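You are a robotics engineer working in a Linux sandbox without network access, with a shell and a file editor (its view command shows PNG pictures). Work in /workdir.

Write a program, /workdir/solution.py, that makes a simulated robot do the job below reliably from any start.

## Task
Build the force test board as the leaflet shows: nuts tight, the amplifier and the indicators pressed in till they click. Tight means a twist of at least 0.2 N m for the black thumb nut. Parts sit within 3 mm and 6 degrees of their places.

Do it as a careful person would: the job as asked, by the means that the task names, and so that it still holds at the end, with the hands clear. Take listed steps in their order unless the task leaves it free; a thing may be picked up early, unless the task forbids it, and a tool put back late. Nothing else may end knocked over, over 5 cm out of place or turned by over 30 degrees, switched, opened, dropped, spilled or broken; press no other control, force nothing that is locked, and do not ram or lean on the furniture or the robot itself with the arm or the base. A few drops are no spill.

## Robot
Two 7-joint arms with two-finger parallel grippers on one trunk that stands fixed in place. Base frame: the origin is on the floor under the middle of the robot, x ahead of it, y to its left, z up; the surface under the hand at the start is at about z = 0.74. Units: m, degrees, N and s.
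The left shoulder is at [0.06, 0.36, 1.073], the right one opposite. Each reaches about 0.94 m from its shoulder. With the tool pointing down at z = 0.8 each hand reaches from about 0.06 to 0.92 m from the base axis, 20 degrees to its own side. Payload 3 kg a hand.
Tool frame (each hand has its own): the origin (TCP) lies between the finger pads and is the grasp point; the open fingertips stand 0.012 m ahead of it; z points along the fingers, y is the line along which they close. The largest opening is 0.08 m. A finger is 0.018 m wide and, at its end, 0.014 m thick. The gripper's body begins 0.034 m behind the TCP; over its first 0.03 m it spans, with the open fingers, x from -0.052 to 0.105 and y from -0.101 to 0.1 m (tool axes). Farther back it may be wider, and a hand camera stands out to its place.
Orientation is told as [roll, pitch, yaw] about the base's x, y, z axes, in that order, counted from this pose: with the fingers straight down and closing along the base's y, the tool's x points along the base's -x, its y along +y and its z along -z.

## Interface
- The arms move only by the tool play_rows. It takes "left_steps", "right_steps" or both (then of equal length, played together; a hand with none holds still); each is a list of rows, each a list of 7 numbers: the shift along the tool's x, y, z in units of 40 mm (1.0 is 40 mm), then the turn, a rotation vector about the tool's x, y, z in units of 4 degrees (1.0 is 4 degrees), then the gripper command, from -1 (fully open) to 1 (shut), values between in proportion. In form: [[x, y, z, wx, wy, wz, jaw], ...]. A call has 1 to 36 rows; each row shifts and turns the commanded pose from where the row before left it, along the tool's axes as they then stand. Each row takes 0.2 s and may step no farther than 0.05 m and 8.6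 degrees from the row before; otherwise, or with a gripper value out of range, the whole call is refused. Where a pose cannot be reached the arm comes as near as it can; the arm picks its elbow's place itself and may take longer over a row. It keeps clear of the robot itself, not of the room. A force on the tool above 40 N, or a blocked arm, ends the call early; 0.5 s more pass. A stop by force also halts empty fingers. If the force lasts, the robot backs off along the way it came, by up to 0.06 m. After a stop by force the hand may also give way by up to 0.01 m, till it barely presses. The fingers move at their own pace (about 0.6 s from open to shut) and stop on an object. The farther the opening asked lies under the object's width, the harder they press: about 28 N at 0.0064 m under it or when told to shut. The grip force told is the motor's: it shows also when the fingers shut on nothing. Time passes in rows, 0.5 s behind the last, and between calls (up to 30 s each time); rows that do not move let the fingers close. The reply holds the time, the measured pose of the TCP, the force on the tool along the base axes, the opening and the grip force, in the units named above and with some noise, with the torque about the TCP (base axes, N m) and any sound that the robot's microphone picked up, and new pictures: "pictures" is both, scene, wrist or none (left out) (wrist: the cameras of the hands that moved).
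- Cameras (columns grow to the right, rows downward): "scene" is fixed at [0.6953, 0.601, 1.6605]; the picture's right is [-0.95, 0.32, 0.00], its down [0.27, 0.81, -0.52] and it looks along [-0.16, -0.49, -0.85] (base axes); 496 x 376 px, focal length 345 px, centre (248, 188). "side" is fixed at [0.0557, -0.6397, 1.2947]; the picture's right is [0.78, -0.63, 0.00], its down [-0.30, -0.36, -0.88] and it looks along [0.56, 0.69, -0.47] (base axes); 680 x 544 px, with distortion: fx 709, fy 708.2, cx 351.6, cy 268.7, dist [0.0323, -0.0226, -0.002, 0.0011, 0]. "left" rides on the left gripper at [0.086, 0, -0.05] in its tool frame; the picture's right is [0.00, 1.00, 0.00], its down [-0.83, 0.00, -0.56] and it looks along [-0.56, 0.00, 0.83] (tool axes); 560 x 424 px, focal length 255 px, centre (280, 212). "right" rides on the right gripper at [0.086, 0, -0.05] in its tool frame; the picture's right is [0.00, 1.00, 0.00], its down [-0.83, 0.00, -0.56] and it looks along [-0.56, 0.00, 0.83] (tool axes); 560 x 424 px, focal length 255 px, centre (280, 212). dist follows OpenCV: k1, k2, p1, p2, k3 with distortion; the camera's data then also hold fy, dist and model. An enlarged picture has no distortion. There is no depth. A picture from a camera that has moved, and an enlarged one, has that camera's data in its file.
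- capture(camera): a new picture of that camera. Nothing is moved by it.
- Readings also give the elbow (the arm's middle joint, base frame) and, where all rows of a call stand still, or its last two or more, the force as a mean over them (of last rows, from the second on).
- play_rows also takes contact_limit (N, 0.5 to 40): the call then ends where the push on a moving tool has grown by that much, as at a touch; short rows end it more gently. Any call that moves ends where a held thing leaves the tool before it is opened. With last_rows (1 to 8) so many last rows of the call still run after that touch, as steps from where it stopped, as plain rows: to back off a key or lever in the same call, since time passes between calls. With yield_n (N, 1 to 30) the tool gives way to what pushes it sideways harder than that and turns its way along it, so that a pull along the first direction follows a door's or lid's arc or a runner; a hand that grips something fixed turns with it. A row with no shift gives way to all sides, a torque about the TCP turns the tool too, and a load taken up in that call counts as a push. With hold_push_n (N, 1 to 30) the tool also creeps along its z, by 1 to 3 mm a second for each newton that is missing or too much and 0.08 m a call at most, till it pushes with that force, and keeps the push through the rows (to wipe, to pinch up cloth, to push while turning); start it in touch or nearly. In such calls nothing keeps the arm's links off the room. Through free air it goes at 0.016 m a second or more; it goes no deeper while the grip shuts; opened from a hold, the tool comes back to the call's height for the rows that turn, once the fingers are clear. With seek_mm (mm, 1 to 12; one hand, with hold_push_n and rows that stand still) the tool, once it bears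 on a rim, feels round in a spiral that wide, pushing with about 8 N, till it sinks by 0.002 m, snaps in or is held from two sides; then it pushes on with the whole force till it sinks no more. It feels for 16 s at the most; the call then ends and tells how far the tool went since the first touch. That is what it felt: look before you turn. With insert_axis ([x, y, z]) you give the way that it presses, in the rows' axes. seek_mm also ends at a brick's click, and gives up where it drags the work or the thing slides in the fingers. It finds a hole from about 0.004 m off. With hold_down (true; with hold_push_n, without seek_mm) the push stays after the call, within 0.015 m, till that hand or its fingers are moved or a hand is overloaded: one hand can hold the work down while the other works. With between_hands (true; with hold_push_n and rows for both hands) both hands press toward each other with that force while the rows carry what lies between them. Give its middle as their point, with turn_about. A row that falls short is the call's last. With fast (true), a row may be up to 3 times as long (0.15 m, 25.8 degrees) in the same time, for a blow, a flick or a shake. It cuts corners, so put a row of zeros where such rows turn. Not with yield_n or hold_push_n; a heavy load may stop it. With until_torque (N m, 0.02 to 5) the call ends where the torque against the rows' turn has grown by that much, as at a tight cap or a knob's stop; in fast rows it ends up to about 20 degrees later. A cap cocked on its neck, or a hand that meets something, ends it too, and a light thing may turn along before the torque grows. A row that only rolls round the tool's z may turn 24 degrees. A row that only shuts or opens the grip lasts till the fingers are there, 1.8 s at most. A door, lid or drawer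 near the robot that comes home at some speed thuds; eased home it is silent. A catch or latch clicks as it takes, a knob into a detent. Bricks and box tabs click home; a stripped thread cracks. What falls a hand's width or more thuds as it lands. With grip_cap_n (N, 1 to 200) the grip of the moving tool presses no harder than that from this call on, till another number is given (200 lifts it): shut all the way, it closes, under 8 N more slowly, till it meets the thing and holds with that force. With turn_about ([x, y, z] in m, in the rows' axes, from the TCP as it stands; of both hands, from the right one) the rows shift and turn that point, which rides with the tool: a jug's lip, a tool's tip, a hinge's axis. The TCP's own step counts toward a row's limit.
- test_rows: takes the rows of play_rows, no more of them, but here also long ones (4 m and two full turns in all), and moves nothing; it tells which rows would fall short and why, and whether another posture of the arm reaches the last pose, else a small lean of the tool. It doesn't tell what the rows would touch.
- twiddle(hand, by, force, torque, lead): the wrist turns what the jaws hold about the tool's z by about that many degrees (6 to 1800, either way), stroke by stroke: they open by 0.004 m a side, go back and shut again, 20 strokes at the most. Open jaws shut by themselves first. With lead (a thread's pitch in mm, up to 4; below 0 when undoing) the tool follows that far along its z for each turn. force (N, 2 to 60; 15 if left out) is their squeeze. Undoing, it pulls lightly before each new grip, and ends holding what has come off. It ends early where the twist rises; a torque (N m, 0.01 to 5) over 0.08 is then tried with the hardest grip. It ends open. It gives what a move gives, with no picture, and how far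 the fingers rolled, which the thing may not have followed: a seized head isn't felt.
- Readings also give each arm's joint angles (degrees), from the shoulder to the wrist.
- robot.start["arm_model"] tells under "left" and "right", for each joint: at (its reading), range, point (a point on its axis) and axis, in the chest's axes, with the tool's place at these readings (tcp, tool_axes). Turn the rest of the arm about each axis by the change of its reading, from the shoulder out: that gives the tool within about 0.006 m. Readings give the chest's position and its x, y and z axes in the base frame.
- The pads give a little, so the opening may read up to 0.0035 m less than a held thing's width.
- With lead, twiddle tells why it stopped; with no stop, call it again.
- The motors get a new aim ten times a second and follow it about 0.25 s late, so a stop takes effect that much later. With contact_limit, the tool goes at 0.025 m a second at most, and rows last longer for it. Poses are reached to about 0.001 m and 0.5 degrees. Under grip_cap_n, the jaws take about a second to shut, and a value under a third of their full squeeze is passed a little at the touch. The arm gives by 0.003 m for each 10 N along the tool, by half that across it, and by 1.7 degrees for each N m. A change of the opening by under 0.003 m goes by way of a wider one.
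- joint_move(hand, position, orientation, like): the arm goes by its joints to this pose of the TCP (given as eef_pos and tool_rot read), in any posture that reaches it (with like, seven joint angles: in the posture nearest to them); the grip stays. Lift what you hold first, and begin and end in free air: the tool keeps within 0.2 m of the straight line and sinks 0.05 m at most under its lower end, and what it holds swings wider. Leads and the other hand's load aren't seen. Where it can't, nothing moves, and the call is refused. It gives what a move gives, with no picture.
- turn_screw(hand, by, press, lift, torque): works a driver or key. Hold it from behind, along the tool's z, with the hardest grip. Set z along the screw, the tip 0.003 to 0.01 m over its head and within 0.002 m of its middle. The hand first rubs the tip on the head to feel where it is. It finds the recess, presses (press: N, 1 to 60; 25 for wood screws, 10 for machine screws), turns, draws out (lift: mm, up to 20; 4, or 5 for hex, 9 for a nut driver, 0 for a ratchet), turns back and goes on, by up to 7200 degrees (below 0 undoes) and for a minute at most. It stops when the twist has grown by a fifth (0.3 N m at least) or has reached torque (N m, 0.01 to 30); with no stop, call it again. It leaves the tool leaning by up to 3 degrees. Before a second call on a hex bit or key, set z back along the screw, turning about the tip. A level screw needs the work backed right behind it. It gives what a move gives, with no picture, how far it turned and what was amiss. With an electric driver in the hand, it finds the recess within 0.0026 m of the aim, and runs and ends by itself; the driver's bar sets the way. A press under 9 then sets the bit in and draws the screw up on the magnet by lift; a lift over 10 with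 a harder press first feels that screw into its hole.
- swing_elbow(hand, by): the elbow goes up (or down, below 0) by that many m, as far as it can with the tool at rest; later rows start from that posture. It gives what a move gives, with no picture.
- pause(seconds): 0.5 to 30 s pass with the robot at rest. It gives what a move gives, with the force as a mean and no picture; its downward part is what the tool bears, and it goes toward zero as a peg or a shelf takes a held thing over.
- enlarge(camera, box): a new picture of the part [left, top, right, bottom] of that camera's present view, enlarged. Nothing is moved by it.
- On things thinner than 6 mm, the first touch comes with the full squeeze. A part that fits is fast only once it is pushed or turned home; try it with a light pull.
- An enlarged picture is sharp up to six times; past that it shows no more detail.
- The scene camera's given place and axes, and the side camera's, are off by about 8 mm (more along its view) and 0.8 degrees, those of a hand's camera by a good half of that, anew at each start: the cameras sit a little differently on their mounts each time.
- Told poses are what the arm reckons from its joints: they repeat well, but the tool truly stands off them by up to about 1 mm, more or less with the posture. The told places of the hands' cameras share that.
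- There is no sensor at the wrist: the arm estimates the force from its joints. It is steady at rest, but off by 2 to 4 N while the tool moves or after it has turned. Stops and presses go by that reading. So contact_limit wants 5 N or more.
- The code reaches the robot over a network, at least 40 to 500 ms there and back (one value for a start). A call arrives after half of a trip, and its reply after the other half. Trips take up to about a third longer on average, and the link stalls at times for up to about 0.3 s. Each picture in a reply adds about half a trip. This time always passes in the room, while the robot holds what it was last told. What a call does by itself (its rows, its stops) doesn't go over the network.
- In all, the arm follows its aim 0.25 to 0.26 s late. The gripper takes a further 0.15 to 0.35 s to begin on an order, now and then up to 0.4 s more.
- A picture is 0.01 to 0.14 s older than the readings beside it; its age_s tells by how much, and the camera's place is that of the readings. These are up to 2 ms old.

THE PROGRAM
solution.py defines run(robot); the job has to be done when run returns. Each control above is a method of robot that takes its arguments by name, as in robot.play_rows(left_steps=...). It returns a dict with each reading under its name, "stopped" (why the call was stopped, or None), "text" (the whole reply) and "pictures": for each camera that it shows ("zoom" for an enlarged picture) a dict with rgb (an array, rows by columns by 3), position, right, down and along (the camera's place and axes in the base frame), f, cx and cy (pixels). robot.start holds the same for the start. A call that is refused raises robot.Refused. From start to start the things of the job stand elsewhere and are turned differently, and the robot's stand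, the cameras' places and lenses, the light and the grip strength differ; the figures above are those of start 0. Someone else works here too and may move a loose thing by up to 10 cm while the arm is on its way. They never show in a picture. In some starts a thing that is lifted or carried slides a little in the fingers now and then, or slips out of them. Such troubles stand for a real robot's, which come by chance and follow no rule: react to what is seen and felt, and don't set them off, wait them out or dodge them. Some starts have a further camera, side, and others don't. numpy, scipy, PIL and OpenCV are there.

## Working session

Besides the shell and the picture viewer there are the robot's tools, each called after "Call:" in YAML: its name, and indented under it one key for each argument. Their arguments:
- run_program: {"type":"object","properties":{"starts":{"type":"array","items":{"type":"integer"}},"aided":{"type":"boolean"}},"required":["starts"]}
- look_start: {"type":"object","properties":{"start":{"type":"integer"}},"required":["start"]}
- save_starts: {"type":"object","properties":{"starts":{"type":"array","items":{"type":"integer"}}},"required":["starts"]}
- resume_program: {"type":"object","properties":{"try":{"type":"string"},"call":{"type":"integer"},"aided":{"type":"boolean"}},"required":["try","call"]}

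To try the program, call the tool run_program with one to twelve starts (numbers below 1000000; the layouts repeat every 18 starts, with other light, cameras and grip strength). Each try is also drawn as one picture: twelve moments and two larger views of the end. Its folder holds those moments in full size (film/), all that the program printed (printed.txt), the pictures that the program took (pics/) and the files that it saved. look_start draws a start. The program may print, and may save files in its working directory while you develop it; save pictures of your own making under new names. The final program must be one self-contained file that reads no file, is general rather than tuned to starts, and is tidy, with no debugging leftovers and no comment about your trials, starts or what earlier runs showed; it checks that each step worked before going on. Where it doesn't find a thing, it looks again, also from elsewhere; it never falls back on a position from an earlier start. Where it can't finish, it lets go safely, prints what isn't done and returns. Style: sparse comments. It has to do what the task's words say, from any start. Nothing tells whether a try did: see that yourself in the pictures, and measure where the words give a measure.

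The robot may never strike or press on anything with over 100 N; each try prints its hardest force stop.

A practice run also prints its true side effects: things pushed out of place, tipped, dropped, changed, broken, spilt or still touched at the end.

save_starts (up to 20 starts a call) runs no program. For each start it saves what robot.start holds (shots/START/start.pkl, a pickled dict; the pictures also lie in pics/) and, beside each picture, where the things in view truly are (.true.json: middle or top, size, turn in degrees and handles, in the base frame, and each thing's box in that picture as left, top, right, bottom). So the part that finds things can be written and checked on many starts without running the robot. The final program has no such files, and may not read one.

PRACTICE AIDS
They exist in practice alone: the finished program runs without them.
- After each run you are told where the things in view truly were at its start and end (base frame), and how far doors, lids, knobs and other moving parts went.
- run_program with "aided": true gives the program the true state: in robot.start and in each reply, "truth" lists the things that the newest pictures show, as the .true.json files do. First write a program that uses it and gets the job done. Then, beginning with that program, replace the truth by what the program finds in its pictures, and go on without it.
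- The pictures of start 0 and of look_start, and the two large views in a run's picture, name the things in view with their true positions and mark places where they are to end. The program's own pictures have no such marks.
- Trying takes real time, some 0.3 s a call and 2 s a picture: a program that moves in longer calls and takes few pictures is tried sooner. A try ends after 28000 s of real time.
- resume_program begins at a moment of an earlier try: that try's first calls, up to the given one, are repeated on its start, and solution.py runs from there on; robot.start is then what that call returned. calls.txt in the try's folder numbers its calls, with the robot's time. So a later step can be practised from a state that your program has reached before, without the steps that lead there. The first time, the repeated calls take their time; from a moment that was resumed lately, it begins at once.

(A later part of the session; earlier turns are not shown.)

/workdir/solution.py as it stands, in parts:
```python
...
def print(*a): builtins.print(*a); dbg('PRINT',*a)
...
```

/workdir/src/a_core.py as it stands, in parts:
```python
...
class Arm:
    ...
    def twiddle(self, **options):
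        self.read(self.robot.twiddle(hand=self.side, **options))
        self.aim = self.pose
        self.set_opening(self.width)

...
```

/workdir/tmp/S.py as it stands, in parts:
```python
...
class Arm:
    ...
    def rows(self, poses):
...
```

```bash
cd /workdir; grep -n -i "twiddle" runs/013_start57/calls.txt | cut -c1-200 | head -30; wc -l runs/013_start57/calls.txt; sed -n 1,5p runs/013_start57/calls.txt | cut -c1-200; cat dev/exlib.py | head -50
```

```text
271:271 597.0 s twiddle
278:278 671.5 s twiddle
285:285 719.2 s twiddle
295:295 791.3 s twiddle
305:305 866.2 s twiddle
315:315 954.4 s twiddle
325:325 1046.8 s twiddle
335:335 1133.3 s twiddle
345:345 1220.8 s twiddle
381:381 1347.7 s twiddle
388:388 1421.5 s twiddle
782 runs/013_start57/calls.txt
1 3.3 s play_rows
2 5.7 s play_rows
3 6.0 s enlarge
4 9.8 s play_rows
5 10.1 s enlarge
import time, pickle
import numpy as np
from scipy.spatial.transform import Rotation as Rot
R0 = np.diag([-1.0, 1.0, -1.0])
def rot(yaw=0.0, pitch=0.0, roll=0.0):
    return Rot.from_euler('ZYX', [yaw, pitch, roll], degrees=True).as_matrix() @ R0
LOG=[]
class Arm:
    def __init__(s, robot, side):
        s.r, s.side = robot, side; s.jaw=-1.0; s.take(robot.start)
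    def take(s, rep):
        s.rep=rep
        s.p=np.array(rep[s.side+'_eef_pos']); s.R=Rot.from_euler('xyz',rep[s.side+'_tool_rot'],degrees=True).as_matrix()@R0
        s.f=np.array(rep[s.side+'_ft_force']); s.w=rep[s.side+'_width']
        return rep
    def rows(s,p,R,step=0.045,turn=8.0,hold=0):
        rv=Rot.from_matrix(s.R.T@R).as_rotvec(degrees=True); d=np.array(p)-s.p
        n=int(max(1,np.ceil(np.linalg.norm(d)/step),np.ceil(np.linalg.norm(rv)/turn)))
        out=[];C=s.R
        for i in range(n):
            out.append([*(C.T@d/n/0.04),*(rv/n/4),s.jaw]); C=C@Rot.from_rotvec(rv/n,degrees=True).as_matrix()
        out+=[[0]*6+[s.jaw]]*hold
        return [[float(x) for x in r] for r in out]
    def play(s,rows,**k):
        return s.take(s.r.play_rows(**{s.side+'_steps':rows},**k))
    def go(s,p,R=None,step=0.045,hold=1,say=True,**k):
        R=s.R if R is None else R
        rows=s.rows(p,R,step,hold=hold)
        for i in range(0,len(rows),36):
            rep=s.play(rows[i:i+36],**k)
        if say: print(s.side,'go',np.round(p,4),'err mm',np.round((s.p-p)*1e3,1),'deg %.2f'%np.degrees(Rot.from_matrix(s.R.T@R).magnitude()),'f',s.f,'w',s.w,'t',rep['time'],rep['stopped'])
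        return rep
    def grip(s,width,**k):
        s.jaw=float(np.clip(1-width/0.04,-1,1)); return s.play([[0]*6+[s.jaw]],**k)
    def cam(s):
        return s.r.capture(camera=s.side)['pictures'][s.side]
    def zoom(s,P,size):
        c=s.p+s.R@np.array([0.086,0,-0.05]); d=s.R.T@(np.array(P)-c)
        z=d@[-0.562,0,0.827]; u=280+255*d[1]/z; v=212+255*(d@[-0.827,0,-0.562])/z
        w=max(255*size/z,560/6); w=min(w,560); h=w*424/560
        l=np.clip(u-w/2,0,560-w); t=np.clip(v-h/2,0,424-h)
        return s.r.enlarge(camera=s.side,box=[float(l),float(t),float(l+w),float(t+h)])['pictures']['zoom']
def truth(rep,name):
    t=rep['truth']; t=t['things'] if isinstance(t,dict) else t
    return [o for o in t if o['name']==name]
```

```bash
cd /workdir; sed -n 268,286p runs/013_start57/calls.txt; cat > dev/ex7.py <<'EOF'

def run(robot):
    import json
    F=open('log.txt','w')
    def P(*a): print(*a,file=F,flush=True)
    class R2:
        pass
    st=robot.start
    P(list(st.keys()))
    side='right'
    def read(rep):
        return dict(p=np.round(np.array(rep[side+'_eef_pos'])*1e3,1).tolist(),rot=rep[side+'_tool_rot'],F=rep[side+'_ft_force'],T=rep[side+'_ft_torque'],w=rep[side+'_width'],g=rep[side+'_finger_force'],j7=rep[side+'_joint angles'][6],t=rep['time'],stop=rep['stopped'],snd=[l for l in rep['text'].split('\n') if 'heard' in l])
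    def nut():
        rep=robot.capture(camera=side)
        t=rep['truth']; t=t['things'] if isinstance(t,dict) else t
        return [(np.round(np.array(o['centre'])*1e3,2).tolist(),o.get('yaw'),o.get('tilt')) for o in t if 'nut' in o['name'] and o['centre'][2]>.8], [o for o in t if 'nut' in o['name'] and o['centre'][2]>.8]
    def play(rows,**k):
        return robot.play_rows(right_steps=[[float(x) for x in r] for r in rows],**k)
    OPEN=1-0.0364/0.04
    P(read(st)); P(nut()[1])
    j7=st[side+'_joint angles'][6]
    for i in range(3): P('rest',read(play([[0]*6+[OPEN]]*4)))
    def roll(deg,jaw,step=24,dz=0,**k):
        n=int(np.ceil(abs(deg)/step)); return play([[0,0,dz/40/n,0,0,deg/4/n,jaw]]*n+[[0]*6+[jaw]]*3,**k)
    r=roll(-20,OPEN); P('back',read(r))
    for stroke in range(6):
        P('shut',read(play([[0]*6+[1]])), nut()[0])
        for k in range(5):
            r=roll(18,1,step=9,dz=0.0625 if stroke<3 else 0); P(stroke,k,read(r),nut()[0])
        P('again',read(robot.pause(seconds=1)))
        P('open',read(play([[0]*6+[OPEN]])), nut()[0])
        P('rest',read(play([[0]*6+[OPEN]]*4)))
        P('back',read(roll(-90,OPEN)))
    P('shut',read(play([[0]*6+[1]])), nut()[0])
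    for k in range(12):
        r=roll(-3,1); P('undo',k,read(r),nut()[0])
    P('open',read(play([[0]*6+[OPEN]])), nut()[0])
EOF
cat src/a_core.py dev/ex7.py > solution.py; python3 -m py_compile solution.py
```

```text
268 528.0 s play_rows
269 529.4 s play_rows
270 532.2 s play_rows
271 597.0 s twiddle
272 598.8 s play_rows
273 602.0 s play_rows
274 602.3 s enlarge
275 603.8 s play_rows
276 605.2 s play_rows
277 608.1 s play_rows
278 671.5 s twiddle
279 673.4 s play_rows
280 676.2 s play_rows
281 676.5 s enlarge
282 678.5 s play_rows
283 680.0 s play_rows
284 683.0 s play_rows
285 719.2 s twiddle
286 721.0 s play_rows
```

Call:
resume_program:
  try: "013_start57"
  call: 278
  aided: true

```text
start 57: the program ran to its end; ended at 834 s after 135 calls; force stops 0; side effects: none; picture: runs/014_start57/film.png
truly, at the start (base frame, m): rubber damper middle [0.542, 0.353, 0.751], turned -178.0 degrees; load cell middle [0.631, 0.294, 0.758], turned 14.0 degrees; brass spacer middle [0.673, 0.364, 0.754], turned -108.0 degrees; rubber damper middle [0.784, 0.39, 0.755], turned -151.0 degrees; load cell middle [0.537, 0.09, 0.748], turned 38.0 degrees; brass spacer middle [0.76, 0.453, 0.75], turned 135.0 degrees; white lamp panel middle [0.765, 0.055, 0.766], turned -90.0 degrees; black thumb nut middle [0.78, -0.268, 0.757], turned 80.0 degrees; black thumb nut middle [0.809, -0.331, 0.757], turned 65.0 degrees; green amplifier middle [0.589, -0.178, 0.762], turned -86.0 degrees; red indicator middle [0.713, -0.04, 0.761], turned 146.0 degrees; red indicator middle [0.693, -0.223, 0.761], turned -143.0 degrees; green indicator middle [0.672, -0.162, 0.761], turned -99.0 degrees; red indicator middle [0.702, -0.003, 0.761], turned 176.0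 degrees; red indicator middle [0.827, -0.179, 0.751], turned -136.0 degrees; force board base middle [0.64, 0.055, 0.786], turned -90.0 degrees
truly, at the end (base frame, m): rubber damper middle [0.641, 0.15, 0.767], turned -149.0 degrees; load cell middle [0.64, 0.149, 0.78], turned 24.0 degrees; brass spacer middle [0.639, -0.04, 0.792], turned -127.0 degrees; rubber damper middle [0.639, -0.04, 0.767], turned -117.0 degrees; load cell middle [0.64, -0.04, 0.78], turned 63.0 degrees; brass spacer middle [0.64, 0.15, 0.792], turned -141.0 degrees; white lamp panel middle [0.64, 0.055, 0.801], turned -90.0 degrees; black thumb nut middle [0.64, -0.04, 0.812], turned 96.0 degrees; black thumb nut middle [0.809, -0.331, 0.757], turned 65.0 degrees; green amplifier middle [0.64, 0.055, 0.776], turned -90.0 degrees; red indicator middle [0.713, -0.04, 0.761], turned 146.0 degrees; red indicator middle [0.693, -0.223, 0.761], turned -143.0 degrees; green indicator middle [0.672, -0.162, 0.761], turned -99.0 degrees; red indicator middle [0.702, -0.003, 0.761], turned 176.0 degrees; red indicator middle [0.827, -0.179, 0.751], turned -136.0 degrees; force board base middle [0.64, 0.055, 0.786], turned -90.0 degrees
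```

```bash
cd /workdir; sed -e "s/'//g" runs/014_start57/log.txt | cut -c1-290 | awk 'NR<=2{print;next}{gsub(/, snd: \[\]/,""); gsub(/stop: None/,""); gsub(/rot: \[[^\]]*, /,"yaw["); print}' | cut -c1-240
```

```text
[stopped, text, time, left_eef_pos, left_tool_rot, left_ft_force, left_mean force, left_ft_torque, left_width, left_finger_force, left_joint angles, left_elbow, right_eef_pos, right_tool_rot, right_ft_force, right_mean force, right_ft_torqu
{p: [640.4, -40.6, 820.9], rot: [-0.5, 0.4, -96.0], F: [0.8, -2.3, 0.9], T: [-0.11, 0.04, -0.06], w: 0.0417, g: 0.1, j7: 114.8, t: 671.5, stop: None, snd: []}
[{name: black thumb nut, centre: [0.64, -0.04, 0.813], size: [0.027, 0.027, 0.014], yaw: -50.0, tilt: 0, foot_top_z: [0.806, 0.82]}]
rest {p: [640.4, -40.6, 820.9], yaw[-96.0], F: [0.9, -1.6, 1.2], T: [-0.22, 0.05, -0.01], w: 0.0367, g: 0.1, j7: 114.8, t: 674.0, }
rest {p: [640.4, -40.6, 820.9], yaw[-96.0], F: [0.5, -1.6, 1.2], T: [-0.29, -0.02, -0.04], w: 0.0367, g: 0.0, j7: 114.8, t: 675.6, }
rest {p: [640.4, -40.6, 820.9], yaw[-96.0], F: [0.7, -1.4, 1.0], T: [-0.28, 0.04, -0.02], w: 0.0367, g: 0.0, j7: 114.8, t: 677.2, }
back {p: [640.7, -40.9, 820.5], yaw[-75.9], F: [-0.2, -1.2, 0.8], T: [-0.23, -0.02, 0.16], w: 0.0367, g: 0.1, j7: 96.7, t: 678.9, }
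shut {p: [640.5, -41.0, 820.5], yaw[-75.9], F: [-1.1, -1.2, 1.0], T: [-0.25, -0.03, 0.18], w: 0.0258, g: 34.5, j7: 96.8, t: 680.3, } [([640.0, -40.0, 813.0], -50.0, 0)]
0 0 {p: [640.4, -40.9, 820.4], yaw[-93.9], F: [-0.9, -1.6, 1.4], T: [-0.2, -0.13, -0.07], w: 0.0258, g: 35.3, j7: 112.9, t: 682.6, } [([640.0, -40.0, 813.0], -68.0, 0)]
0 1 {p: [640.2, -40.9, 820.5], yaw[-112.0], F: [0.9, -2.2, 0.8], T: [-0.19, 0.02, 0.09], w: 0.0258, g: 35.3, j7: 118.9, t: 684.9, } [([640.0, -40.0, 812.0], -86.0, 0)]
0 2 {p: [639.1, -41.5, 821.1], yaw[-127.8], F: [-5.2, -5.8, 2.5], T: [0.12, 0.08, 0.11], w: 0.0258, g: 34.7, j7: 118.7, t: 687.4, } [([639.0, -41.0, 812.0], -100.0, 0)]
0 3 {p: [639.2, -41.4, 821.1], yaw[-127.8], F: [-3.5, -5.0, 1.5], T: [-0.05, 0.12, 0.14], w: 0.0258, g: 34.9, j7: 118.8, t: 688.9, } [([639.0, -41.0, 812.0], -100.0, 0)]
0 4 {p: [639.2, -41.4, 821.1], yaw[-127.8], F: [-3.4, -4.5, 1.9], T: [-0.07, 0.13, 0.05], w: 0.0258, g: 35.3, j7: 118.8, t: 690.4, } [([639.0, -41.0, 812.0], -100.0, 0)]
again {p: [639.3, -41.4, 821.1], yaw[-127.8], F: [-4.8, -5.2, 0.4], T: [-0.06, 0.03, 0.09], w: 0.0258, g: 35.0, j7: 118.8, t: 692.7, }
open {p: [639.3, -41.3, 821.2], yaw[-127.7], F: [-0.3, -1.9, 0.1], T: [0.04, 0.01, 0.1], w: 0.0367, g: 0.1, j7: 118.7, t: 694.5, } [([639.0, -41.0, 812.0], -99.0, 0)]
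rest {p: [639.3, -41.4, 821.1], yaw[-127.7], F: [-0.4, -2.3, 0.4], T: [0.06, 0.0, 0.12], w: 0.0367, g: 0.1, j7: 118.7, t: 696.6, }
back {p: [641.0, -40.3, 821.0], yaw[-37.8], F: [0.4, -0.5, 0.5], T: [-0.13, 0.13, 0.02], w: 0.0367, g: 0.0, j7: 29.5, t: 698.9, }
shut {p: [640.5, -41.4, 820.8], yaw[-37.9], F: [0.0, -4.2, -0.2], T: [0.11, 0.08, -0.07], w: 0.0258, g: 34.5, j7: 29.5, t: 700.3, } [([639.0, -41.0, 812.0], -98.0, 0)]
1 0 {p: [640.2, -41.6, 820.8], yaw[-55.8], F: [-0.9, -4.8, 1.4], T: [0.04, -0.14, 0.06], w: 0.0258, g: 35.0, j7: 47.1, t: 702.6, } [([639.0, -41.0, 812.0], -116.0, 0)]
1 1 {p: [640.0, -41.7, 820.7], yaw[-73.8], F: [-2.8, -4.3, 3.0], T: [-0.43, -0.16, 0.21], w: 0.0258, g: 35.0, j7: 65.0, t: 704.9, } [([639.0, -41.0, 812.0], -134.0, 0)]
1 2 {p: [639.8, -41.8, 820.8], yaw[-91.7], F: [-2.3, -4.9, 1.8], T: [-0.11, -0.27, 0.07], w: 0.0258, g: 35.6, j7: 83.0, t: 707.2, } [([639.0, -41.0, 812.0], -152.0, 0)]
1 3 {p: [639.6, -41.7, 820.7], yaw[-109.5], F: [-3.3, -5.5, 2.5], T: [0.06, -0.29, 0.07], w: 0.0258, g: 34.7, j7: 100.6, t: 709.5, } [([640.0, -41.0, 812.0], -169.0, 0)]
1 4 {p: [639.4, -41.4, 820.7], yaw[-127.7], F: [-3.3, -4.9, 2.2], T: [-0.12, -0.05, 0.2], w: 0.0258, g: 34.7, j7: 118.8, t: 711.8, } [([639.0, -41.0, 812.0], 173.0, 0)]
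again {p: [639.4, -41.4, 820.7], yaw[-127.7], F: [-3.5, -3.6, 1.6], T: [-0.12, -0.19, 0.19], w: 0.0258, g: 35.3, j7: 118.8, t: 714.1, }
open {p: [639.8, -40.6, 820.7], yaw[-127.7], F: [-1.0, -1.3, 0.5], T: [-0.17, -0.39, 0.2], w: 0.0359, g: 0.1, j7: 118.6, t: 715.5, } [([640.0, -41.0, 812.0], 173.0, 0)]
rest {p: [639.8, -40.6, 820.7], yaw[-127.7], F: [-0.8, -1.0, 0.2], T: [-0.13, -0.37, 0.22], w: 0.0359, g: 0.0, j7: 118.6, t: 717.6, }
back {p: [640.1, -40.6, 820.7], yaw[-37.6], F: [-0.7, -0.9, 0.5], T: [-0.13, -0.08, 0.18], w: 0.0359, g: 0.1, j7: 29.1, t: 719.8, }
shut {p: [640.0, -40.8, 820.7], yaw[-37.6], F: [-1.6, -1.6, 0.8], T: [0.1, -0.11, 0.13], w: 0.0258, g: 34.8, j7: 29.2, t: 721.2, } [([640.0, -41.0, 812.0], 173.0, 0)]
2 0 {p: [640.0, -40.9, 820.6], yaw[-55.6], F: [-2.5, -3.8, 0.5], T: [-0.01, -0.03, -0.02], w: 0.0258, g: 34.5, j7: 47.0, t: 723.5, } [([640.0, -40.0, 812.0], 155.0, 0)]
2 1 {p: [640.0, -40.9, 820.5], yaw[-73.5], F: [-2.7, -3.8, 0.8], T: [0.02, -0.01, 0.24], w: 0.0258, g: 34.8, j7: 64.7, t: 725.9, } [([640.0, -40.0, 812.0], 137.0, 0)]
2 2 {p: [640.0, -40.9, 820.5], yaw[-91.6], F: [-4.0, -4.1, 1.3], T: [-0.21, -0.21, 0.31], w: 0.0258, g: 35.4, j7: 82.7, t: 728.2, } [([640.0, -40.0, 812.0], 119.0, 0)]
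2 3 {p: [640.0, -40.8, 820.4], yaw[-109.6], F: [-2.1, -3.6, 1.2], T: [0.12, 0.0, 0.09], w: 0.0258, g: 35.0, j7: 100.8, t: 730.6, } [([640.0, -40.0, 812.0], 101.0, 0)]
2 4 {p: [640.1, -40.6, 820.5], yaw[-127.5], F: [-1.9, -4.0, 0.4], T: [-0.09, -0.12, 0.37], w: 0.0258, g: 35.0, j7: 118.6, t: 732.9, } [([640.0, -40.0, 812.0], 84.0, 0)]
again {p: [640.1, -40.6, 820.5], yaw[-127.6], F: [-2.3, -4.2, 1.0], T: [-0.09, -0.32, 0.18], w: 0.0258, g: 35.4, j7: 118.8, t: 735.2, }
open {p: [640.3, -40.2, 820.7], yaw[-127.6], F: [-0.2, -2.2, 1.1], T: [0.07, -0.26, 0.2], w: 0.0359, g: 0.0, j7: 118.8, t: 736.6, } [([640.0, -40.0, 812.0], 84.0, 0)]
rest {p: [640.2, -40.3, 820.6], yaw[-127.6], F: [-0.3, -2.3, 1.3], T: [0.06, -0.23, 0.18], w: 0.0359, g: 0.1, j7: 118.8, t: 738.7, }
back {p: [640.4, -40.5, 820.7], yaw[-37.8], F: [0.4, -0.5, 1.5], T: [-0.14, 0.17, 0.03], w: 0.0359, g: 0.0, j7: 29.2, t: 741.0, }
shut {p: [640.3, -40.6, 820.6], yaw[-37.7], F: [-0.3, -1.0, 1.6], T: [-0.25, 0.21, 0.15], w: 0.0258, g: 35.1, j7: 29.2, t: 742.4, } [([640.0, -40.0, 812.0], 84.0, 0)]
3 0 {p: [640.0, -40.4, 820.6], yaw[-55.4], F: [-2.3, -1.1, 1.3], T: [-0.02, 0.05, 0.21], w: 0.0262, g: 35.0, j7: 46.7, t: 744.7, } [([640.0, -40.0, 812.0], 72.0, 0)]
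3 1 {p: [640.1, -40.7, 820.6], yaw[-73.6], F: [-0.7, -0.2, 1.6], T: [-0.18, -0.09, 0.27], w: 0.026, g: 34.9, j7: 65.1, t: 747.0, } [([640.0, -40.0, 812.0], 71.0, 0)]
3 2 {p: [640.0, -40.1, 820.6], yaw[-91.3], F: [-0.3, -0.2, 2.3], T: [-0.11, -0.05, 0.41], w: 0.0258, g: 35.1, j7: 82.6, t: 749.3, } [([640.0, -40.0, 812.0], 69.0, 0)]
3 3 {p: [640.0, -40.4, 820.7], yaw[-109.2], F: [-1.8, -2.6, 0.7], T: [-0.23, 0.07, 0.21], w: 0.0264, g: 35.0, j7: 100.6, t: 751.6, } [([640.0, -40.0, 812.0], 69.0, 0)]
3 4 {p: [640.1, -40.1, 820.8], yaw[-127.3], F: [0.6, -2.9, 2.3], T: [0.09, 0.2, 0.36], w: 0.0258, g: 35.0, j7: 118.4, t: 753.9, } [([640.0, -40.0, 812.0], 69.0, 0)]
again {p: [640.1, -40.1, 820.8], yaw[-127.4], F: [-1.6, -1.0, 1.5], T: [-0.52, -0.18, 0.54], w: 0.0258, g: 35.7, j7: 118.5, t: 756.2, }
open {p: [640.1, -40.2, 820.8], yaw[-127.4], F: [0.7, -2.2, 1.8], T: [-0.26, -0.01, 0.37], w: 0.0369, g: 0.0, j7: 118.6, t: 758.1, } [([640.0, -40.0, 812.0], 69.0, 0)]
rest {p: [640.1, -40.2, 820.8], yaw[-127.4], F: [0.6, -2.7, 2.2], T: [-0.25, -0.01, 0.38], w: 0.0369, g: 0.1, j7: 118.6, t: 760.2, }
back {p: [640.7, -40.3, 820.8], yaw[-37.6], F: [-0.1, 0.0, 1.0], T: [-0.3, -0.02, -0.11], w: 0.0369, g: 0.1, j7: 29.0, t: 762.4, }
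shut {p: [640.4, -40.7, 820.8], yaw[-37.6], F: [-1.8, -2.7, 1.4], T: [-0.08, 0.07, -0.06], w: 0.0258, g: 34.7, j7: 29.0, t: 763.8, } [([640.0, -40.0, 812.0], 69.0, 0)]
4 0 {p: [640.2, -40.7, 820.8], yaw[-55.1], F: [-1.4, -0.5, 1.7], T: [-0.39, 0.16, 0.12], w: 0.026, g: 35.0, j7: 46.4, t: 766.1, } [([640.0, -40.0, 812.0], 68.0, 0)]
4 1 {p: [640.3, -41.1, 820.9], yaw[-73.6], F: [-0.3, -1.0, 0.8], T: [-0.15, -0.01, 0.12], w: 0.0262, g: 34.4, j7: 64.8, t: 768.5, } [([640.0, -40.0, 812.0], 68.0, 0)]
4 2 {p: [640.1, -40.6, 821.0], yaw[-91.3], F: [1.2, -1.7, 1.4], T: [-0.13, 0.18, 0.38], w: 0.0258, g: 34.8, j7: 82.5, t: 770.8, } [([640.0, -40.0, 812.0], 68.0, 0)]
4 3 {p: [640.1, -40.2, 821.1], yaw[-109.3], F: [-0.8, -0.3, 1.7], T: [-0.33, -0.23, 0.31], w: 0.0262, g: 34.4, j7: 100.6, t: 773.1, } [([640.0, -40.0, 812.0], 68.0, 0)]
4 4 {p: [640.0, -40.6, 821.1], yaw[-127.2], F: [-3.7, -4.7, 1.2], T: [0.05, -0.15, 0.39], w: 0.0258, g: 34.8, j7: 118.4, t: 775.4, } [([640.0, -40.0, 812.0], 68.0, 0)]
again {p: [640.0, -40.5, 821.1], yaw[-127.5], F: [-1.3, -4.4, 2.4], T: [0.11, -0.18, 0.32], w: 0.0258, g: 35.4, j7: 118.7, t: 777.7, }
open {p: [640.0, -40.6, 821.1], yaw[-127.5], F: [0.6, -1.1, 1.4], T: [-0.18, 0.01, 0.12], w: 0.0369, g: 0.1, j7: 118.7, t: 779.8, } [([640.0, -40.0, 812.0], 68.0, 0)]
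rest {p: [640.0, -40.5, 821.1], yaw[-127.5], F: [0.6, -0.9, 1.2], T: [-0.15, 0.03, 0.13], w: 0.0369, g: 0.1, j7: 118.7, t: 781.9, }
back {p: [640.5, -40.4, 820.9], yaw[-37.7], F: [-0.2, -0.3, 0.7], T: [0.0, 0.19, 0.04], w: 0.0369, g: 0.0, j7: 29.2, t: 784.1, }
shut {p: [640.3, -40.6, 821.0], yaw[-37.7], F: [-1.1, -1.8, 1.4], T: [-0.02, 0.1, 0.16], w: 0.0258, g: 35.5, j7: 29.2, t: 785.5, } [([640.0, -40.0, 812.0], 68.0, 0)]
5 0 {p: [640.1, -40.5, 821.0], yaw[-55.2], F: [0.8, -1.3, 2.2], T: [-0.25, 0.15, 0.11], w: 0.0258, g: 35.1, j7: 46.7, t: 787.8, } [([640.0, -40.0, 812.0], 67.0, 0)]
5 1 {p: [640.0, -40.3, 821.1], yaw[-73.6], F: [0.9, -1.5, 0.9], T: [-0.05, -0.1, 0.14], w: 0.0262, g: 35.3, j7: 65.0, t: 790.1, } [([640.0, -40.0, 812.0], 67.0, 0)]
5 2 {p: [640.1, -40.1, 821.0], yaw[-91.4], F: [-1.6, -1.8, 1.2], T: [0.0, -0.15, 0.24], w: 0.026, g: 35.2, j7: 82.6, t: 792.4, } [([640.0, -40.0, 812.0], 67.0, 0)]
5 3 {p: [640.1, -40.3, 821.0], yaw[-109.1], F: [-0.2, -1.5, 1.9], T: [-0.23, -0.18, 0.46], w: 0.0262, g: 35.4, j7: 100.5, t: 794.7, } [([640.0, -40.0, 812.0], 67.0, 0)]
5 4 {p: [640.0, -40.5, 821.3], yaw[-127.5], F: [-2.3, -1.5, 1.7], T: [-0.25, -0.06, 0.39], w: 0.0258, g: 34.6, j7: 118.6, t: 797.0, } [([640.0, -40.0, 812.0], 67.0, 0)]
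again {p: [640.1, -40.5, 821.2], yaw[-127.6], F: [-0.6, -2.2, 2.6], T: [0.1, -0.04, 0.18], w: 0.0258, g: 35.1, j7: 118.6, t: 799.4, }
open {p: [640.1, -40.5, 821.2], yaw[-127.6], F: [0.1, -0.7, 1.5], T: [-0.03, -0.2, 0.18], w: 0.0359, g: 0.0, j7: 118.6, t: 800.8, } [([640.0, -40.0, 812.0], 67.0, 0)]
rest {p: [640.1, -40.5, 821.2], yaw[-127.6], F: [0.1, -0.5, 2.0], T: [-0.11, -0.22, 0.14], w: 0.0359, g: 0.1, j7: 118.6, t: 802.9, }
back {p: [640.4, -41.0, 820.9], yaw[-37.5], F: [-1.2, -1.4, 1.1], T: [-0.21, -0.25, 0.13], w: 0.0359, g: 0.1, j7: 28.8, t: 805.1, }
shut {p: [640.5, -40.9, 820.8], yaw[-37.6], F: [-1.2, 0.0, 1.2], T: [-0.18, -0.15, 0.02], w: 0.0258, g: 34.7, j7: 28.9, t: 806.5, } [([640.0, -40.0, 812.0], 67.0, 0)]
undo 0 {p: [640.7, -41.1, 820.8], yaw[-35.0], F: [1.0, -1.6, 0.2], T: [-0.01, 0.06, -0.18], w: 0.0258, g: 35.2, j7: 26.3, t: 808.6, } [([640.0, -40.0, 812.0], 67.0, 0)]
undo 1 {p: [640.7, -41.0, 820.8], yaw[-32.1], F: [-1.3, -0.5, 0.9], T: [-0.14, 0.03, -0.15], w: 0.026, g: 35.0, j7: 23.5, t: 810.7, } [([640.0, -40.0, 812.0], 67.0, 0)]
undo 2 {p: [640.8, -41.0, 820.8], yaw[-29.0], F: [1.6, -0.4, 1.6], T: [-0.25, 0.24, -0.16], w: 0.0262, g: 35.2, j7: 20.4, t: 812.8, } [([640.0, -40.0, 812.0], 69.0, 0)]
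undo 3 {p: [640.7, -40.9, 820.8], yaw[-26.0], F: [3.4, -1.0, 0.8], T: [-0.44, 0.25, -0.15], w: 0.0262, g: 35.4, j7: 17.6, t: 814.9, } [([640.0, -40.0, 812.0], 72.0, 0)]
undo 4 {p: [640.7, -40.9, 820.8], yaw[-23.0], F: [0.7, 0.3, 0.7], T: [-0.39, 0.09, -0.1], w: 0.0262, g: 35.2, j7: 14.5, t: 817.0, } [([640.0, -40.0, 812.0], 74.0, 0)]
undo 5 {p: [640.7, -40.9, 820.8], yaw[-20.0], F: [0.7, -0.3, 0.9], T: [-0.14, 0.13, -0.06], w: 0.0262, g: 35.3, j7: 11.6, t: 819.1, } [([640.0, -40.0, 812.0], 77.0, 0)]
undo 6 {p: [640.7, -40.8, 820.8], yaw[-16.9], F: [0.8, 0.9, -0.9], T: [-0.09, 0.1, -0.07], w: 0.0262, g: 35.1, j7: 8.5, t: 821.2, } [([640.0, -40.0, 812.0], 81.0, 0)]
undo 7 {p: [640.7, -40.8, 820.8], yaw[-13.7], F: [-0.8, 0.5, 1.0], T: [-0.21, 0.25, 0.08], w: 0.0262, g: 34.9, j7: 5.3, t: 823.3, } [([640.0, -40.0, 812.0], 84.0, 0)]
undo 8 {p: [640.7, -40.8, 820.8], yaw[-10.9], F: [-0.1, 0.7, -0.4], T: [-0.39, 0.23, 0.08], w: 0.0262, g: 35.3, j7: 2.5, t: 825.4, } [([640.0, -40.0, 812.0], 87.0, 0)]
undo 9 {p: [640.7, -40.7, 820.8], yaw[-7.8], F: [-0.8, -0.3, 1.0], T: [0.01, 0.2, 0.01], w: 0.0262, g: 35.4, j7: -0.7, t: 827.5, } [([640.0, -40.0, 812.0], 90.0, 0)]
undo 10 {p: [640.7, -40.7, 820.8], yaw[-4.9], F: [0.6, 0.3, 0.8], T: [-0.2, 0.29, 0.06], w: 0.0262, g: 35.1, j7: -3.5, t: 829.6, } [([640.0, -40.0, 812.0], 93.0, 0)]
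undo 11 {p: [640.8, -40.7, 820.8], yaw[-1.9], F: [0.1, -0.1, 0.1], T: [-0.25, 0.08, -0.05], w: 0.0262, g: 35.0, j7: -6.4, t: 831.7, } [([640.0, -40.0, 812.0], 96.0, 0)]
open {p: [640.8, -40.7, 820.9], yaw[-1.9], F: [0.5, -0.9, 0.1], T: [-0.22, 0.17, -0.11], w: 0.036, g: 0.1, j7: -6.5, t: 833.5, } [([640.0, -40.0, 812.0], 96.0, 0)]
```

```bash
cd /workdir; cat > dev/ex8.py <<'EOF'

def run(robot):
    F=open('log.txt','w')
    def P(*a): print(*a,file=F,flush=True)
    st=robot.start; side='right'; last=[st]
    def read(rep):
        last[0]=rep
        return 'p%s yaw%.1f F%s Tz%.2f w%.1f g%.0f j7 %.1f t%.1f %s %s'%(np.round(np.array(rep[side+'_eef_pos'])*1e3,1).tolist(),rep[side+'_tool_rot'][2],rep[side+'_ft_force'],rep[side+'_ft_torque'][2],rep[side+'_width']*1e3,rep[side+'_finger_force'],rep[side+'_joint angles'][6],rep['time'],rep['stopped'] or '',[l for l in rep['text'].split('\n') if 'heard' in l or 'rolled' in l] or '')
    def nut():
        rep=robot.capture(camera=side)
        t=rep['truth']; t=t['things'] if isinstance(t,dict) else t
        return [(round(o['centre'][2]*1e3),o.get('yaw'),o.get('tilt')) for o in t if 'nut' in o['name'] and o['centre'][2]>.8]
    def play(rows,**k):
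        r=robot.play_rows(right_steps=[[float(x) for x in r] for r in rows],**k); last[0]=r; return r
    OPEN=1-0.0364/0.04
    def roll(deg,jaw,step=24,dz=0):
        n=int(np.ceil(abs(deg)/step)); return [[0,0,dz/40/n,0,0,deg/4/n,jaw]]*n
    def J(j): return [[0]*6+[j]]
    def home(j7,z=None):
        d=j7-last[0][side+'_joint angles'][6]
        dz=0 if z is None else last[0][side+'_eef_pos'][2]*1e3-z
        play(J(OPEN)+roll(d+1e-3,OPEN,dz=dz))
    home(-100)
    for i in range(4):
        P('seat',read(play(J(1)+roll(144,1,dz=.4 if i<2 else 0))),nut()); home(-100)
    def undo():
        home(0,820.7); play(J(1)+roll(-45,1)); home(-100)
    def own(name,step,n=3,z=None,deg=96,**k):
        undo()
        if z: home(-100,z)
        for i in range(n):
            try: P(name,read(play(J(1)+roll(deg,1,step),**k)),nut())
            except robot.Refused as e: P(name,'refused',e); break
            home(-100)
    own('r24',24); own('r4',4,2); own('fast60',48,fast=True); own('deep',24,2,818.2); own('shallow',24,2,823.5)
    undo(); home(-45); P('tw.3',read(robot.twiddle(hand=side,by=200,torque=.3)),nut())
    undo(); home(-45); P('tw.6',read(robot.twiddle(hand=side,by=200,torque=.6,force=60)),nut())
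    own('cap22',24,grip_cap_n=22); own('cap22fast',48,2,fast=True,grip_cap_n=22); play(J(OPEN),grip_cap_n=200)
    home(40,820.7)
    for i in range(8):
        P('up',read(play((J(1)+roll(-144,1,dz=-.5)+J(OPEN)+roll(144,OPEN))*2)),nut())
    P('lift',read(play(J(1)+[[0,0,-.1,0,0,0,1]]+J(1))),nut())
    P('drop',read(play([[0,0,.05,0,0,0,1]]+J(OPEN))),nut())
    home(-110,827)
    for i in range(10):
        P('down',read(play((J(1)+roll(144,1,dz=.5 if i<7 else 0)+J(OPEN)+roll(-144,OPEN))*2)),nut())
EOF
cat src/a_core.py dev/ex8.py > solution.py; python3 -m py_compile solution.py; grep -rl "strokes slip" runs/*/log.txt runs/*/printed.txt | head
```

```text
runs/009_start17/log.txt
```

Call:
resume_program:
  try: "013_start57"
  call: 278
  aided: true

```text
start 57: the program ran to its end; ended at 1037 s after 129 calls; force stops 0; side effects: none; picture: runs/015_start57/film.png
truly, at the start (base frame, m): rubber damper middle [0.542, 0.353, 0.751], turned -178.0 degrees; load cell middle [0.631, 0.294, 0.758], turned 14.0 degrees; brass spacer middle [0.673, 0.364, 0.754], turned -108.0 degrees; rubber damper middle [0.784, 0.39, 0.755], turned -151.0 degrees; load cell middle [0.537, 0.09, 0.748], turned 38.0 degrees; brass spacer middle [0.76, 0.453, 0.75], turned 135.0 degrees; white lamp panel middle [0.765, 0.055, 0.766], turned -90.0 degrees; black thumb nut middle [0.78, -0.268, 0.757], turned 80.0 degrees; black thumb nut middle [0.809, -0.331, 0.757], turned 65.0 degrees; green amplifier middle [0.589, -0.178, 0.762], turned -86.0 degrees; red indicator middle [0.713, -0.04, 0.761], turned 146.0 degrees; red indicator middle [0.693, -0.223, 0.761], turned -143.0 degrees; green indicator middle [0.672, -0.162, 0.761], turned -99.0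 degrees; red indicator middle [0.702, -0.003, 0.761], turned 176.0 degrees; red indicator middle [0.827, -0.179, 0.751], turned -136.0 degrees; force board base middle [0.64, 0.055, 0.786], turned -90.0 degrees
truly, at the end (base frame, m): rubber damper middle [0.641, 0.149, 0.767], turned -150.0 degrees; load cell middle [0.641, 0.148, 0.78], turned 23.0 degrees; rubber damper middle [0.639, -0.041, 0.767], turned -117.0 degrees; load cell middle [0.64, -0.041, 0.78], turned 63.0 degrees; white lamp panel middle [0.64, 0.054, 0.801], turned -90.0 degrees; black thumb nut middle [0.639, -0.041, 0.812], turned 59.0 degrees; black thumb nut middle [0.809, -0.331, 0.757], turned 65.0 degrees; green amplifier middle [0.64, 0.054, 0.776], turned -90.0 degrees; red indicator middle [0.713, -0.04, 0.761], turned 146.0 degrees; red indicator middle [0.693, -0.223, 0.761], turned -143.0 degrees; green indicator middle [0.672, -0.162, 0.761], turned -99.0 degrees; red indicator middle [0.702, -0.003, 0.761], turned 176.0 degrees; red indicator middle [0.827, -0.179, 0.751], turned -136.0 degrees; force board base middle [0.64, 0.054, 0.786], turned -90.0 degrees; force board kit board middle [0.685, 0.055, 0.751], turned -90.0 degrees; force board leaflet middle [0.957, 0.0, 0.873], turned -89.0 degrees
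```

```bash
cd /workdir; cat runs/015_start57/log.txt | cut -c1-220
```

```text
seat p[640.0, -40.7, 820.2] yaw-25.2 F[0.0, -0.8, 0.4] Tz0.06 w25.8 g35 j7 52.0 t677.1   [(812, 167.0, 0)]
seat p[640.5, -40.7, 819.4] yaw-16.6 F[-0.2, -0.6, 1.4] Tz0.31 w26.2 g35 j7 44.6 t683.2   [(812, 69.0, 0)]
seat p[640.2, -40.7, 819.3] yaw-16.2 F[-0.1, -0.9, 0.2] Tz0.33 w26.2 g35 j7 44.0 t688.9   [(812, 68.0, 0)]
seat p[640.6, -41.0, 819.5] yaw-16.1 F[0.0, -2.2, 1.7] Tz0.44 w26.2 g35 j7 44.1 t694.8   [(812, 67.0, 0)]
r24 p[640.4, -40.8, 820.3] yaw44.2 F[1.2, 1.5, 0.6] Tz-0.21 w25.8 g36 j7 -9.4 t706.2   [(812, 69.0, 0)]
r24 p[640.4, -40.9, 820.3] yaw38.8 F[-0.6, -0.6, 1.1] Tz0.19 w25.8 g34 j7 -4.5 t711.2   [(812, 68.0, 0)]
r24 p[640.7, -40.8, 820.5] yaw38.3 F[0.5, 0.0, -0.4] Tz0.10 w26.0 g36 j7 -4.0 t715.9   [(812, 68.0, 0)]
r4 p[640.7, -40.7, 820.7] yaw44.0 F[-0.1, -0.9, -0.8] Tz-0.12 w25.8 g35 j7 -9.1 t730.7   [(812, 71.0, 0)]
r4 p[640.7, -40.7, 821.1] yaw39.0 F[-1.4, 0.1, 0.6] Tz0.14 w25.8 g35 j7 -4.8 t739.5   [(812, 69.0, 0)]
fast60 refused row 2 steps farther than a row can; nothing moved
deep p[640.5, -40.4, 817.5] yaw49.2 F[-0.2, -1.1, 1.6] Tz0.12 w26.0 g35 j7 -13.8 t757.8   [(812, 68.0, 0)]
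deep p[640.0, -40.6, 817.5] yaw39.2 F[0.3, 1.0, -0.1] Tz0.05 w26.2 g36 j7 -5.0 t762.8   [(812, 62.0, 0)]
shallow p[640.1, -40.5, 822.9] yaw49.0 F[-0.6, -0.5, -0.3] Tz0.09 w25.8 g35 j7 -13.6 t775.4   [(812, 62.0, 0)]
shallow p[640.6, -40.1, 823.0] yaw39.4 F[0.1, -0.4, 0.7] Tz0.07 w25.8 g35 j7 -5.1 t781.1   [(812, 62.0, 0)]
tw.3 p[639.6, -41.5, 820.8] yaw70.2 F[-0.9, 0.4, -0.6] Tz-0.14 w41.5 g0 j7 -32.5 t810.9  ['fingers rolled: 200.0'] [(812, 62.0, 0)]
tw.6 p[639.8, -40.7, 820.5] yaw70.2 F[-0.4, 1.2, -0.3] Tz-0.09 w39.9 g0 j7 -32.4 t838.8  ['fingers rolled: 200.0'] [(812, 61.0, 0)]
cap22 p[640.0, -40.8, 820.5] yaw43.6 F[0.9, -0.3, 0.5] Tz-0.12 w26.0 g20 j7 -8.8 t847.6   [(812, 62.0, 0)]
cap22 p[639.7, -40.9, 820.7] yaw38.8 F[0.1, -0.1, 0.5] Tz-0.15 w26.4 g19 j7 -4.4 t853.0   [(812, 62.0, 0)]
cap22 p[639.9, -40.9, 821.0] yaw38.4 F[-0.7, 0.2, 0.0] Tz-0.11 w26.4 g18 j7 -3.9 t858.4   [(812, 62.0, 0)]
cap22fast refused row 2 steps farther than a row can; nothing moved
up p[640.1, -40.9, 822.2] yaw5.0 F[0.2, -0.6, 1.1] Tz-0.22 w36.7 g0 j7 25.3 t880.3   [(812, -101.0, 0)]
up p[639.7, -41.6, 823.6] yaw5.0 F[0.3, -1.4, 1.5] Tz0.12 w36.0 g0 j7 25.5 t889.2   [(813, -171.0, 0)]
up p[640.0, -40.6, 824.9] yaw5.5 F[0.8, -0.4, 0.2] Tz-0.12 w35.9 g0 j7 25.2 t898.1   [(814, 118.0, 0)]
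up p[640.5, -41.7, 826.0] yaw5.1 F[-0.3, -0.9, 0.3] Tz-0.10 w36.9 g0 j7 25.3 t906.8   [(815, 43.0, 0)]
up p[640.1, -41.7, 827.4] yaw5.1 F[0.6, -0.4, 1.1] Tz0.09 w36.2 g0 j7 25.3 t915.3   [(816, -32.0, 0)]
up p[640.4, -41.6, 828.5] yaw5.3 F[-0.2, -0.6, 0.5] Tz0.00 w35.9 g0 j7 25.0 t923.6   [(817, -104.0, 0)]
up p[639.9, -40.7, 829.1] yaw5.2 F[-0.7, 0.5, 0.4] Tz0.00 w36.0 g0 j7 25.6 t932.3   [(818, -177.0, 0)]
up p[639.9, -41.1, 830.9] yaw5.6 F[0.3, 0.2, 0.8] Tz0.16 w36.0 g0 j7 25.1 t941.0   [(819, 109.0, 0)]
lift p[639.6, -41.0, 834.5] yaw5.7 F[0.3, -0.9, 1.0] Tz0.08 w25.8 g35 j7 24.9 t943.3   [(823, 110.0, 0)]
drop p[639.8, -40.9, 831.8] yaw5.7 F[-0.3, -0.3, 1.2] Tz0.21 w36.9 g0 j7 25.0 t945.8   [(819, 110.0, 0)]
down p[640.2, -40.5, 825.7] yaw141.5 F[-1.7, 1.8, 0.7] Tz-0.36 w36.2 g0 j7 -96.3 t956.5   [(818, -179.0, 0)]
down p[639.8, -40.9, 825.0] yaw141.0 F[-0.8, 1.6, -0.5] Tz-0.13 w36.9 g0 j7 -95.5 t965.5   [(817, -108.0, 0)]
down p[640.7, -41.4, 824.0] yaw141.1 F[1.3, 0.8, -0.3] Tz-0.14 w35.9 g0 j7 -95.9 t974.2   [(816, -37.0, 0)]
down p[639.8, -41.4, 822.7] yaw141.0 F[-0.6, 1.7, -0.9] Tz-0.34 w36.0 g0 j7 -95.5 t983.1   [(815, 35.0, 0)]
down p[639.8, -41.0, 821.2] yaw141.1 F[0.2, 0.9, -0.4] Tz-0.16 w36.7 g0 j7 -95.7 t992.1   [(814, 107.0, 0)]
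down p[640.6, -41.3, 820.7] yaw141.2 F[-0.1, 1.1, 0.2] Tz-0.10 w36.4 g0 j7 -95.6 t1000.9   [(813, 178.0, 0)]
down p[640.2, -40.9, 819.4] yaw140.9 F[-0.1, 2.2, -0.4] Tz-0.23 w36.7 g0 j7 -94.6 t1009.5   [(812, -111.0, 0)]
down p[639.3, -40.8, 818.9] yaw141.2 F[-1.8, 1.1, 0.4] Tz-0.31 w36.6 g0 j7 -95.1 t1018.4   [(812, 63.0, 0)]
down p[639.7, -41.0, 819.1] yaw141.3 F[-1.5, 1.1, 0.1] Tz-0.27 w36.7 g0 j7 -95.1 t1027.3   [(812, 60.0, 0)]
down p[639.9, -40.8, 819.5] yaw141.4 F[0.1, 1.3, -1.3] Tz-0.10 w36.0 g0 j7 -95.6 t1036.2   [(812, 59.0, 0)]
```

```bash
cd /workdir
cat runs/013_start*/log.txt | grep "   >" | sed -e 's/.*w[0-9.]* //' -e 's/[0-9][0-9.]*/N/g' | sort | uniq -c | sort -rn | cut -c1-330 | head -24; for s in 55 56 57 58 59 60 61 62; do tail -1 runs/013_start$s/log.txt; done
```

```text
    116 N: joint N at its end (N is at the shoulder); short by N m and N degrees)
     78 N (left hand): TOUCH
     41 the measured one
     28 fingers rolled: N | strokes: N
     19 N (right hand): TOUCH
      8 heard: snap
      7 fingers rolled: N | strokes: N | stopped: the twist at the wrist rose to the torque asked for
      1 the right tool went since the first touch: [N, N, -N]
      1 N: the arm is stretched; short by N m and N degrees)
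1828.0 END cpu 504.1 MB 281
 495.7 END cpu 120.5 MB 370
2494.9 END cpu 513.2 MB 363
 574.8 END cpu 164.6 MB 270
 636.1 END cpu 98.47 MB 420
2510.2 END cpu 267.3 MB 314
 514.9 END cpu 245.5 MB 351
1671.7 END cpu 211 MB 278
```

```bash
cd /workdir; cat runs/013_start*/log.txt | grep "PRINT" | sed -e 's/.*PRINT //' -e 's/\(red\|green\) indicator/lamp/' | sort | uniq -c | sort -rn | cut -c1-150 | head -30; sed -n 8,28p runs/013_start60/log.txt | cut -c1-260
```

```text
     35 trying again: no place to look from
     20 trying again: no room for the fingers round the lamp
     18 trying again: the rubber damper isn't where it was seen
     15 trying again: the lamp has moved
     14 trying again: the panel isn't home
     13 trying again: no room for the fingers round the amplifier
      3 trying again: the thumb nut isn't where it was seen
      3 The board is built.
      2 trying again: the load cell isn't where it was seen
      2 trying again: the lamp isn't where it was seen
      2 trying again: the lamp isn't home
      2 trying again: the hand was stopped on its way
      2 trying again: the hand didn't get there
      1 trying again: the thumb nut isn't home
      1 trying again: the rubber damper has moved
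      1 trying again: no room to let go of the lamp as it is held
      1 trying again: no room to let go of the amplifier as it is held
      1 Stopped: gave up on the thumb nut. Not done: thumb nut, thumb nut, lamp, red indicator, red indicator, red indicator, red indicator.
      1 Stopped: gave up on the rubber damper. Not done: rubber damper, load cell, load cell, brass spacer, brass spacer, panel, thumb nut, thumb nut,
      1 Stopped: gave up on the panel. Not done: panel, thumb nut, thumb nut, lamp, red indicator, red indicator, red indicator, red indicator.
      1 Stopped: gave up on the load cell. Not done: load cell, brass spacer, brass spacer, panel, thumb nut, thumb nut, lamp, red indicator, red indi
      1 Stopped: gave up on the amplifier. Not done: amplifier, rubber damper, rubber damper, load cell, load cell, brass spacer, brass spacer, panel,
 126.0  hand pic[28] s0.76 d[0.1 -0.2 0.2] 0.6deg | other s0.76 moved [-0.1 -0.2 -0.2] 0.6deg
 126.0  board pic[28] s0.75 d[1.5 0.2 -0.0] 0.1deg [1.5 0.2 -0.0] -0.09
 126.0  lined [641.2 105.9 790.2] tilt1 yaw-0 lift 2.5 i 0
 131.5    > l [641.6 105.8 794.5] F [1.7, 0.4, 0.3] Tz0.090 w51.2 stopped in row 5 (left hand): TOUCH
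 133.9    > l [641.5 106.0 789.0] F [0.5, 0.0, -0.1] Tz0.320 w51.2 the left tool went since the first touch: [-0.0001, 0.0001, -0.0007] | heard: snap | stopped in row 2 (left hand): it sank and bears again, or is held from two sides; the commanded pose is now 
 133.9  let go [641.5 106.0 789.0] w51.2 click True
 138.4  board pic[29] s0.85 d[1.2 0.0 -0.2] 0.1deg [2.8 0.2 -0.3] 0.00
 138.4  gauge amplifier 0 pic[29] s0.57 d[-0.3 -0.5 -2.1] 1.3deg h -2.1
 138.4 DONE amplifier 0 
 142.8 INSPECT rubber damper ([76.4 103.4 -5.7] t0 h-72 y110) s0.67 -> rubber damper ([76.1 103.3 -5.7] t0 h-132 y50) s0.91 thumb nut ([76.0 103.2 -8.0] t0 h-158 y49) s0.00 [30, 31] 
 142.8  plan left w38 pitch10 at [-4.0 -0.0 12.0] tilt10 yaw-10 to ([2.8 -94.8 51.7] t0 h-123 y0) strain 0.0 crowd 0.1
 155.0  pick pic[32] s0.89 d[0.4 -0.3 0.0] 0.0deg w36.8 
 157.2  hand pic[33] s0.76 d[0.4 -0.0 -0.0] 0.2deg | other s0.76 moved [-0.4 0.1 -0.1] 0.2deg
 157.2  board pic[33] s0.65 d[-2.5 0.2 0.1] 0.1deg [0.2 0.4 -0.1] 0.08
 157.2  lined [637.9 201.4 779.3] tilt10 yaw-15 lift 19.5 i 1
 166.9  let go [637.3 201.4 800.0] w36.8 click False
 171.7  board pic[34] s0.57 d[0.1 0.5 0.0] 0.0deg [0.3 0.9 -0.1] 0.05
 171.7  gauge rubber damper 1 pic[34] s0.72 d[-0.5 -0.5 -0.5] 0.3deg h -0.5
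 171.7 DONE rubber damper 1 
 176.4 INSPECT rubber damper ([134.1 148.4 -5.7] t0 h-4 y-165) s0.65 -> rubber damper ([134.0 148.3 -5.7] t0 h-146 y37) s0.86 thumb nut ([134.0 148.2 -7.8] t0 h-167 y-6) s0.00 [35, 36] 
 176.4  plan left w38 pitch-10 at [-4.0 -0.0 12.0] tilt10 yaw-53 to ([0.4 -94.1 51.9] t0 h-120 y0) strain 0.0 crowd 2.4
```

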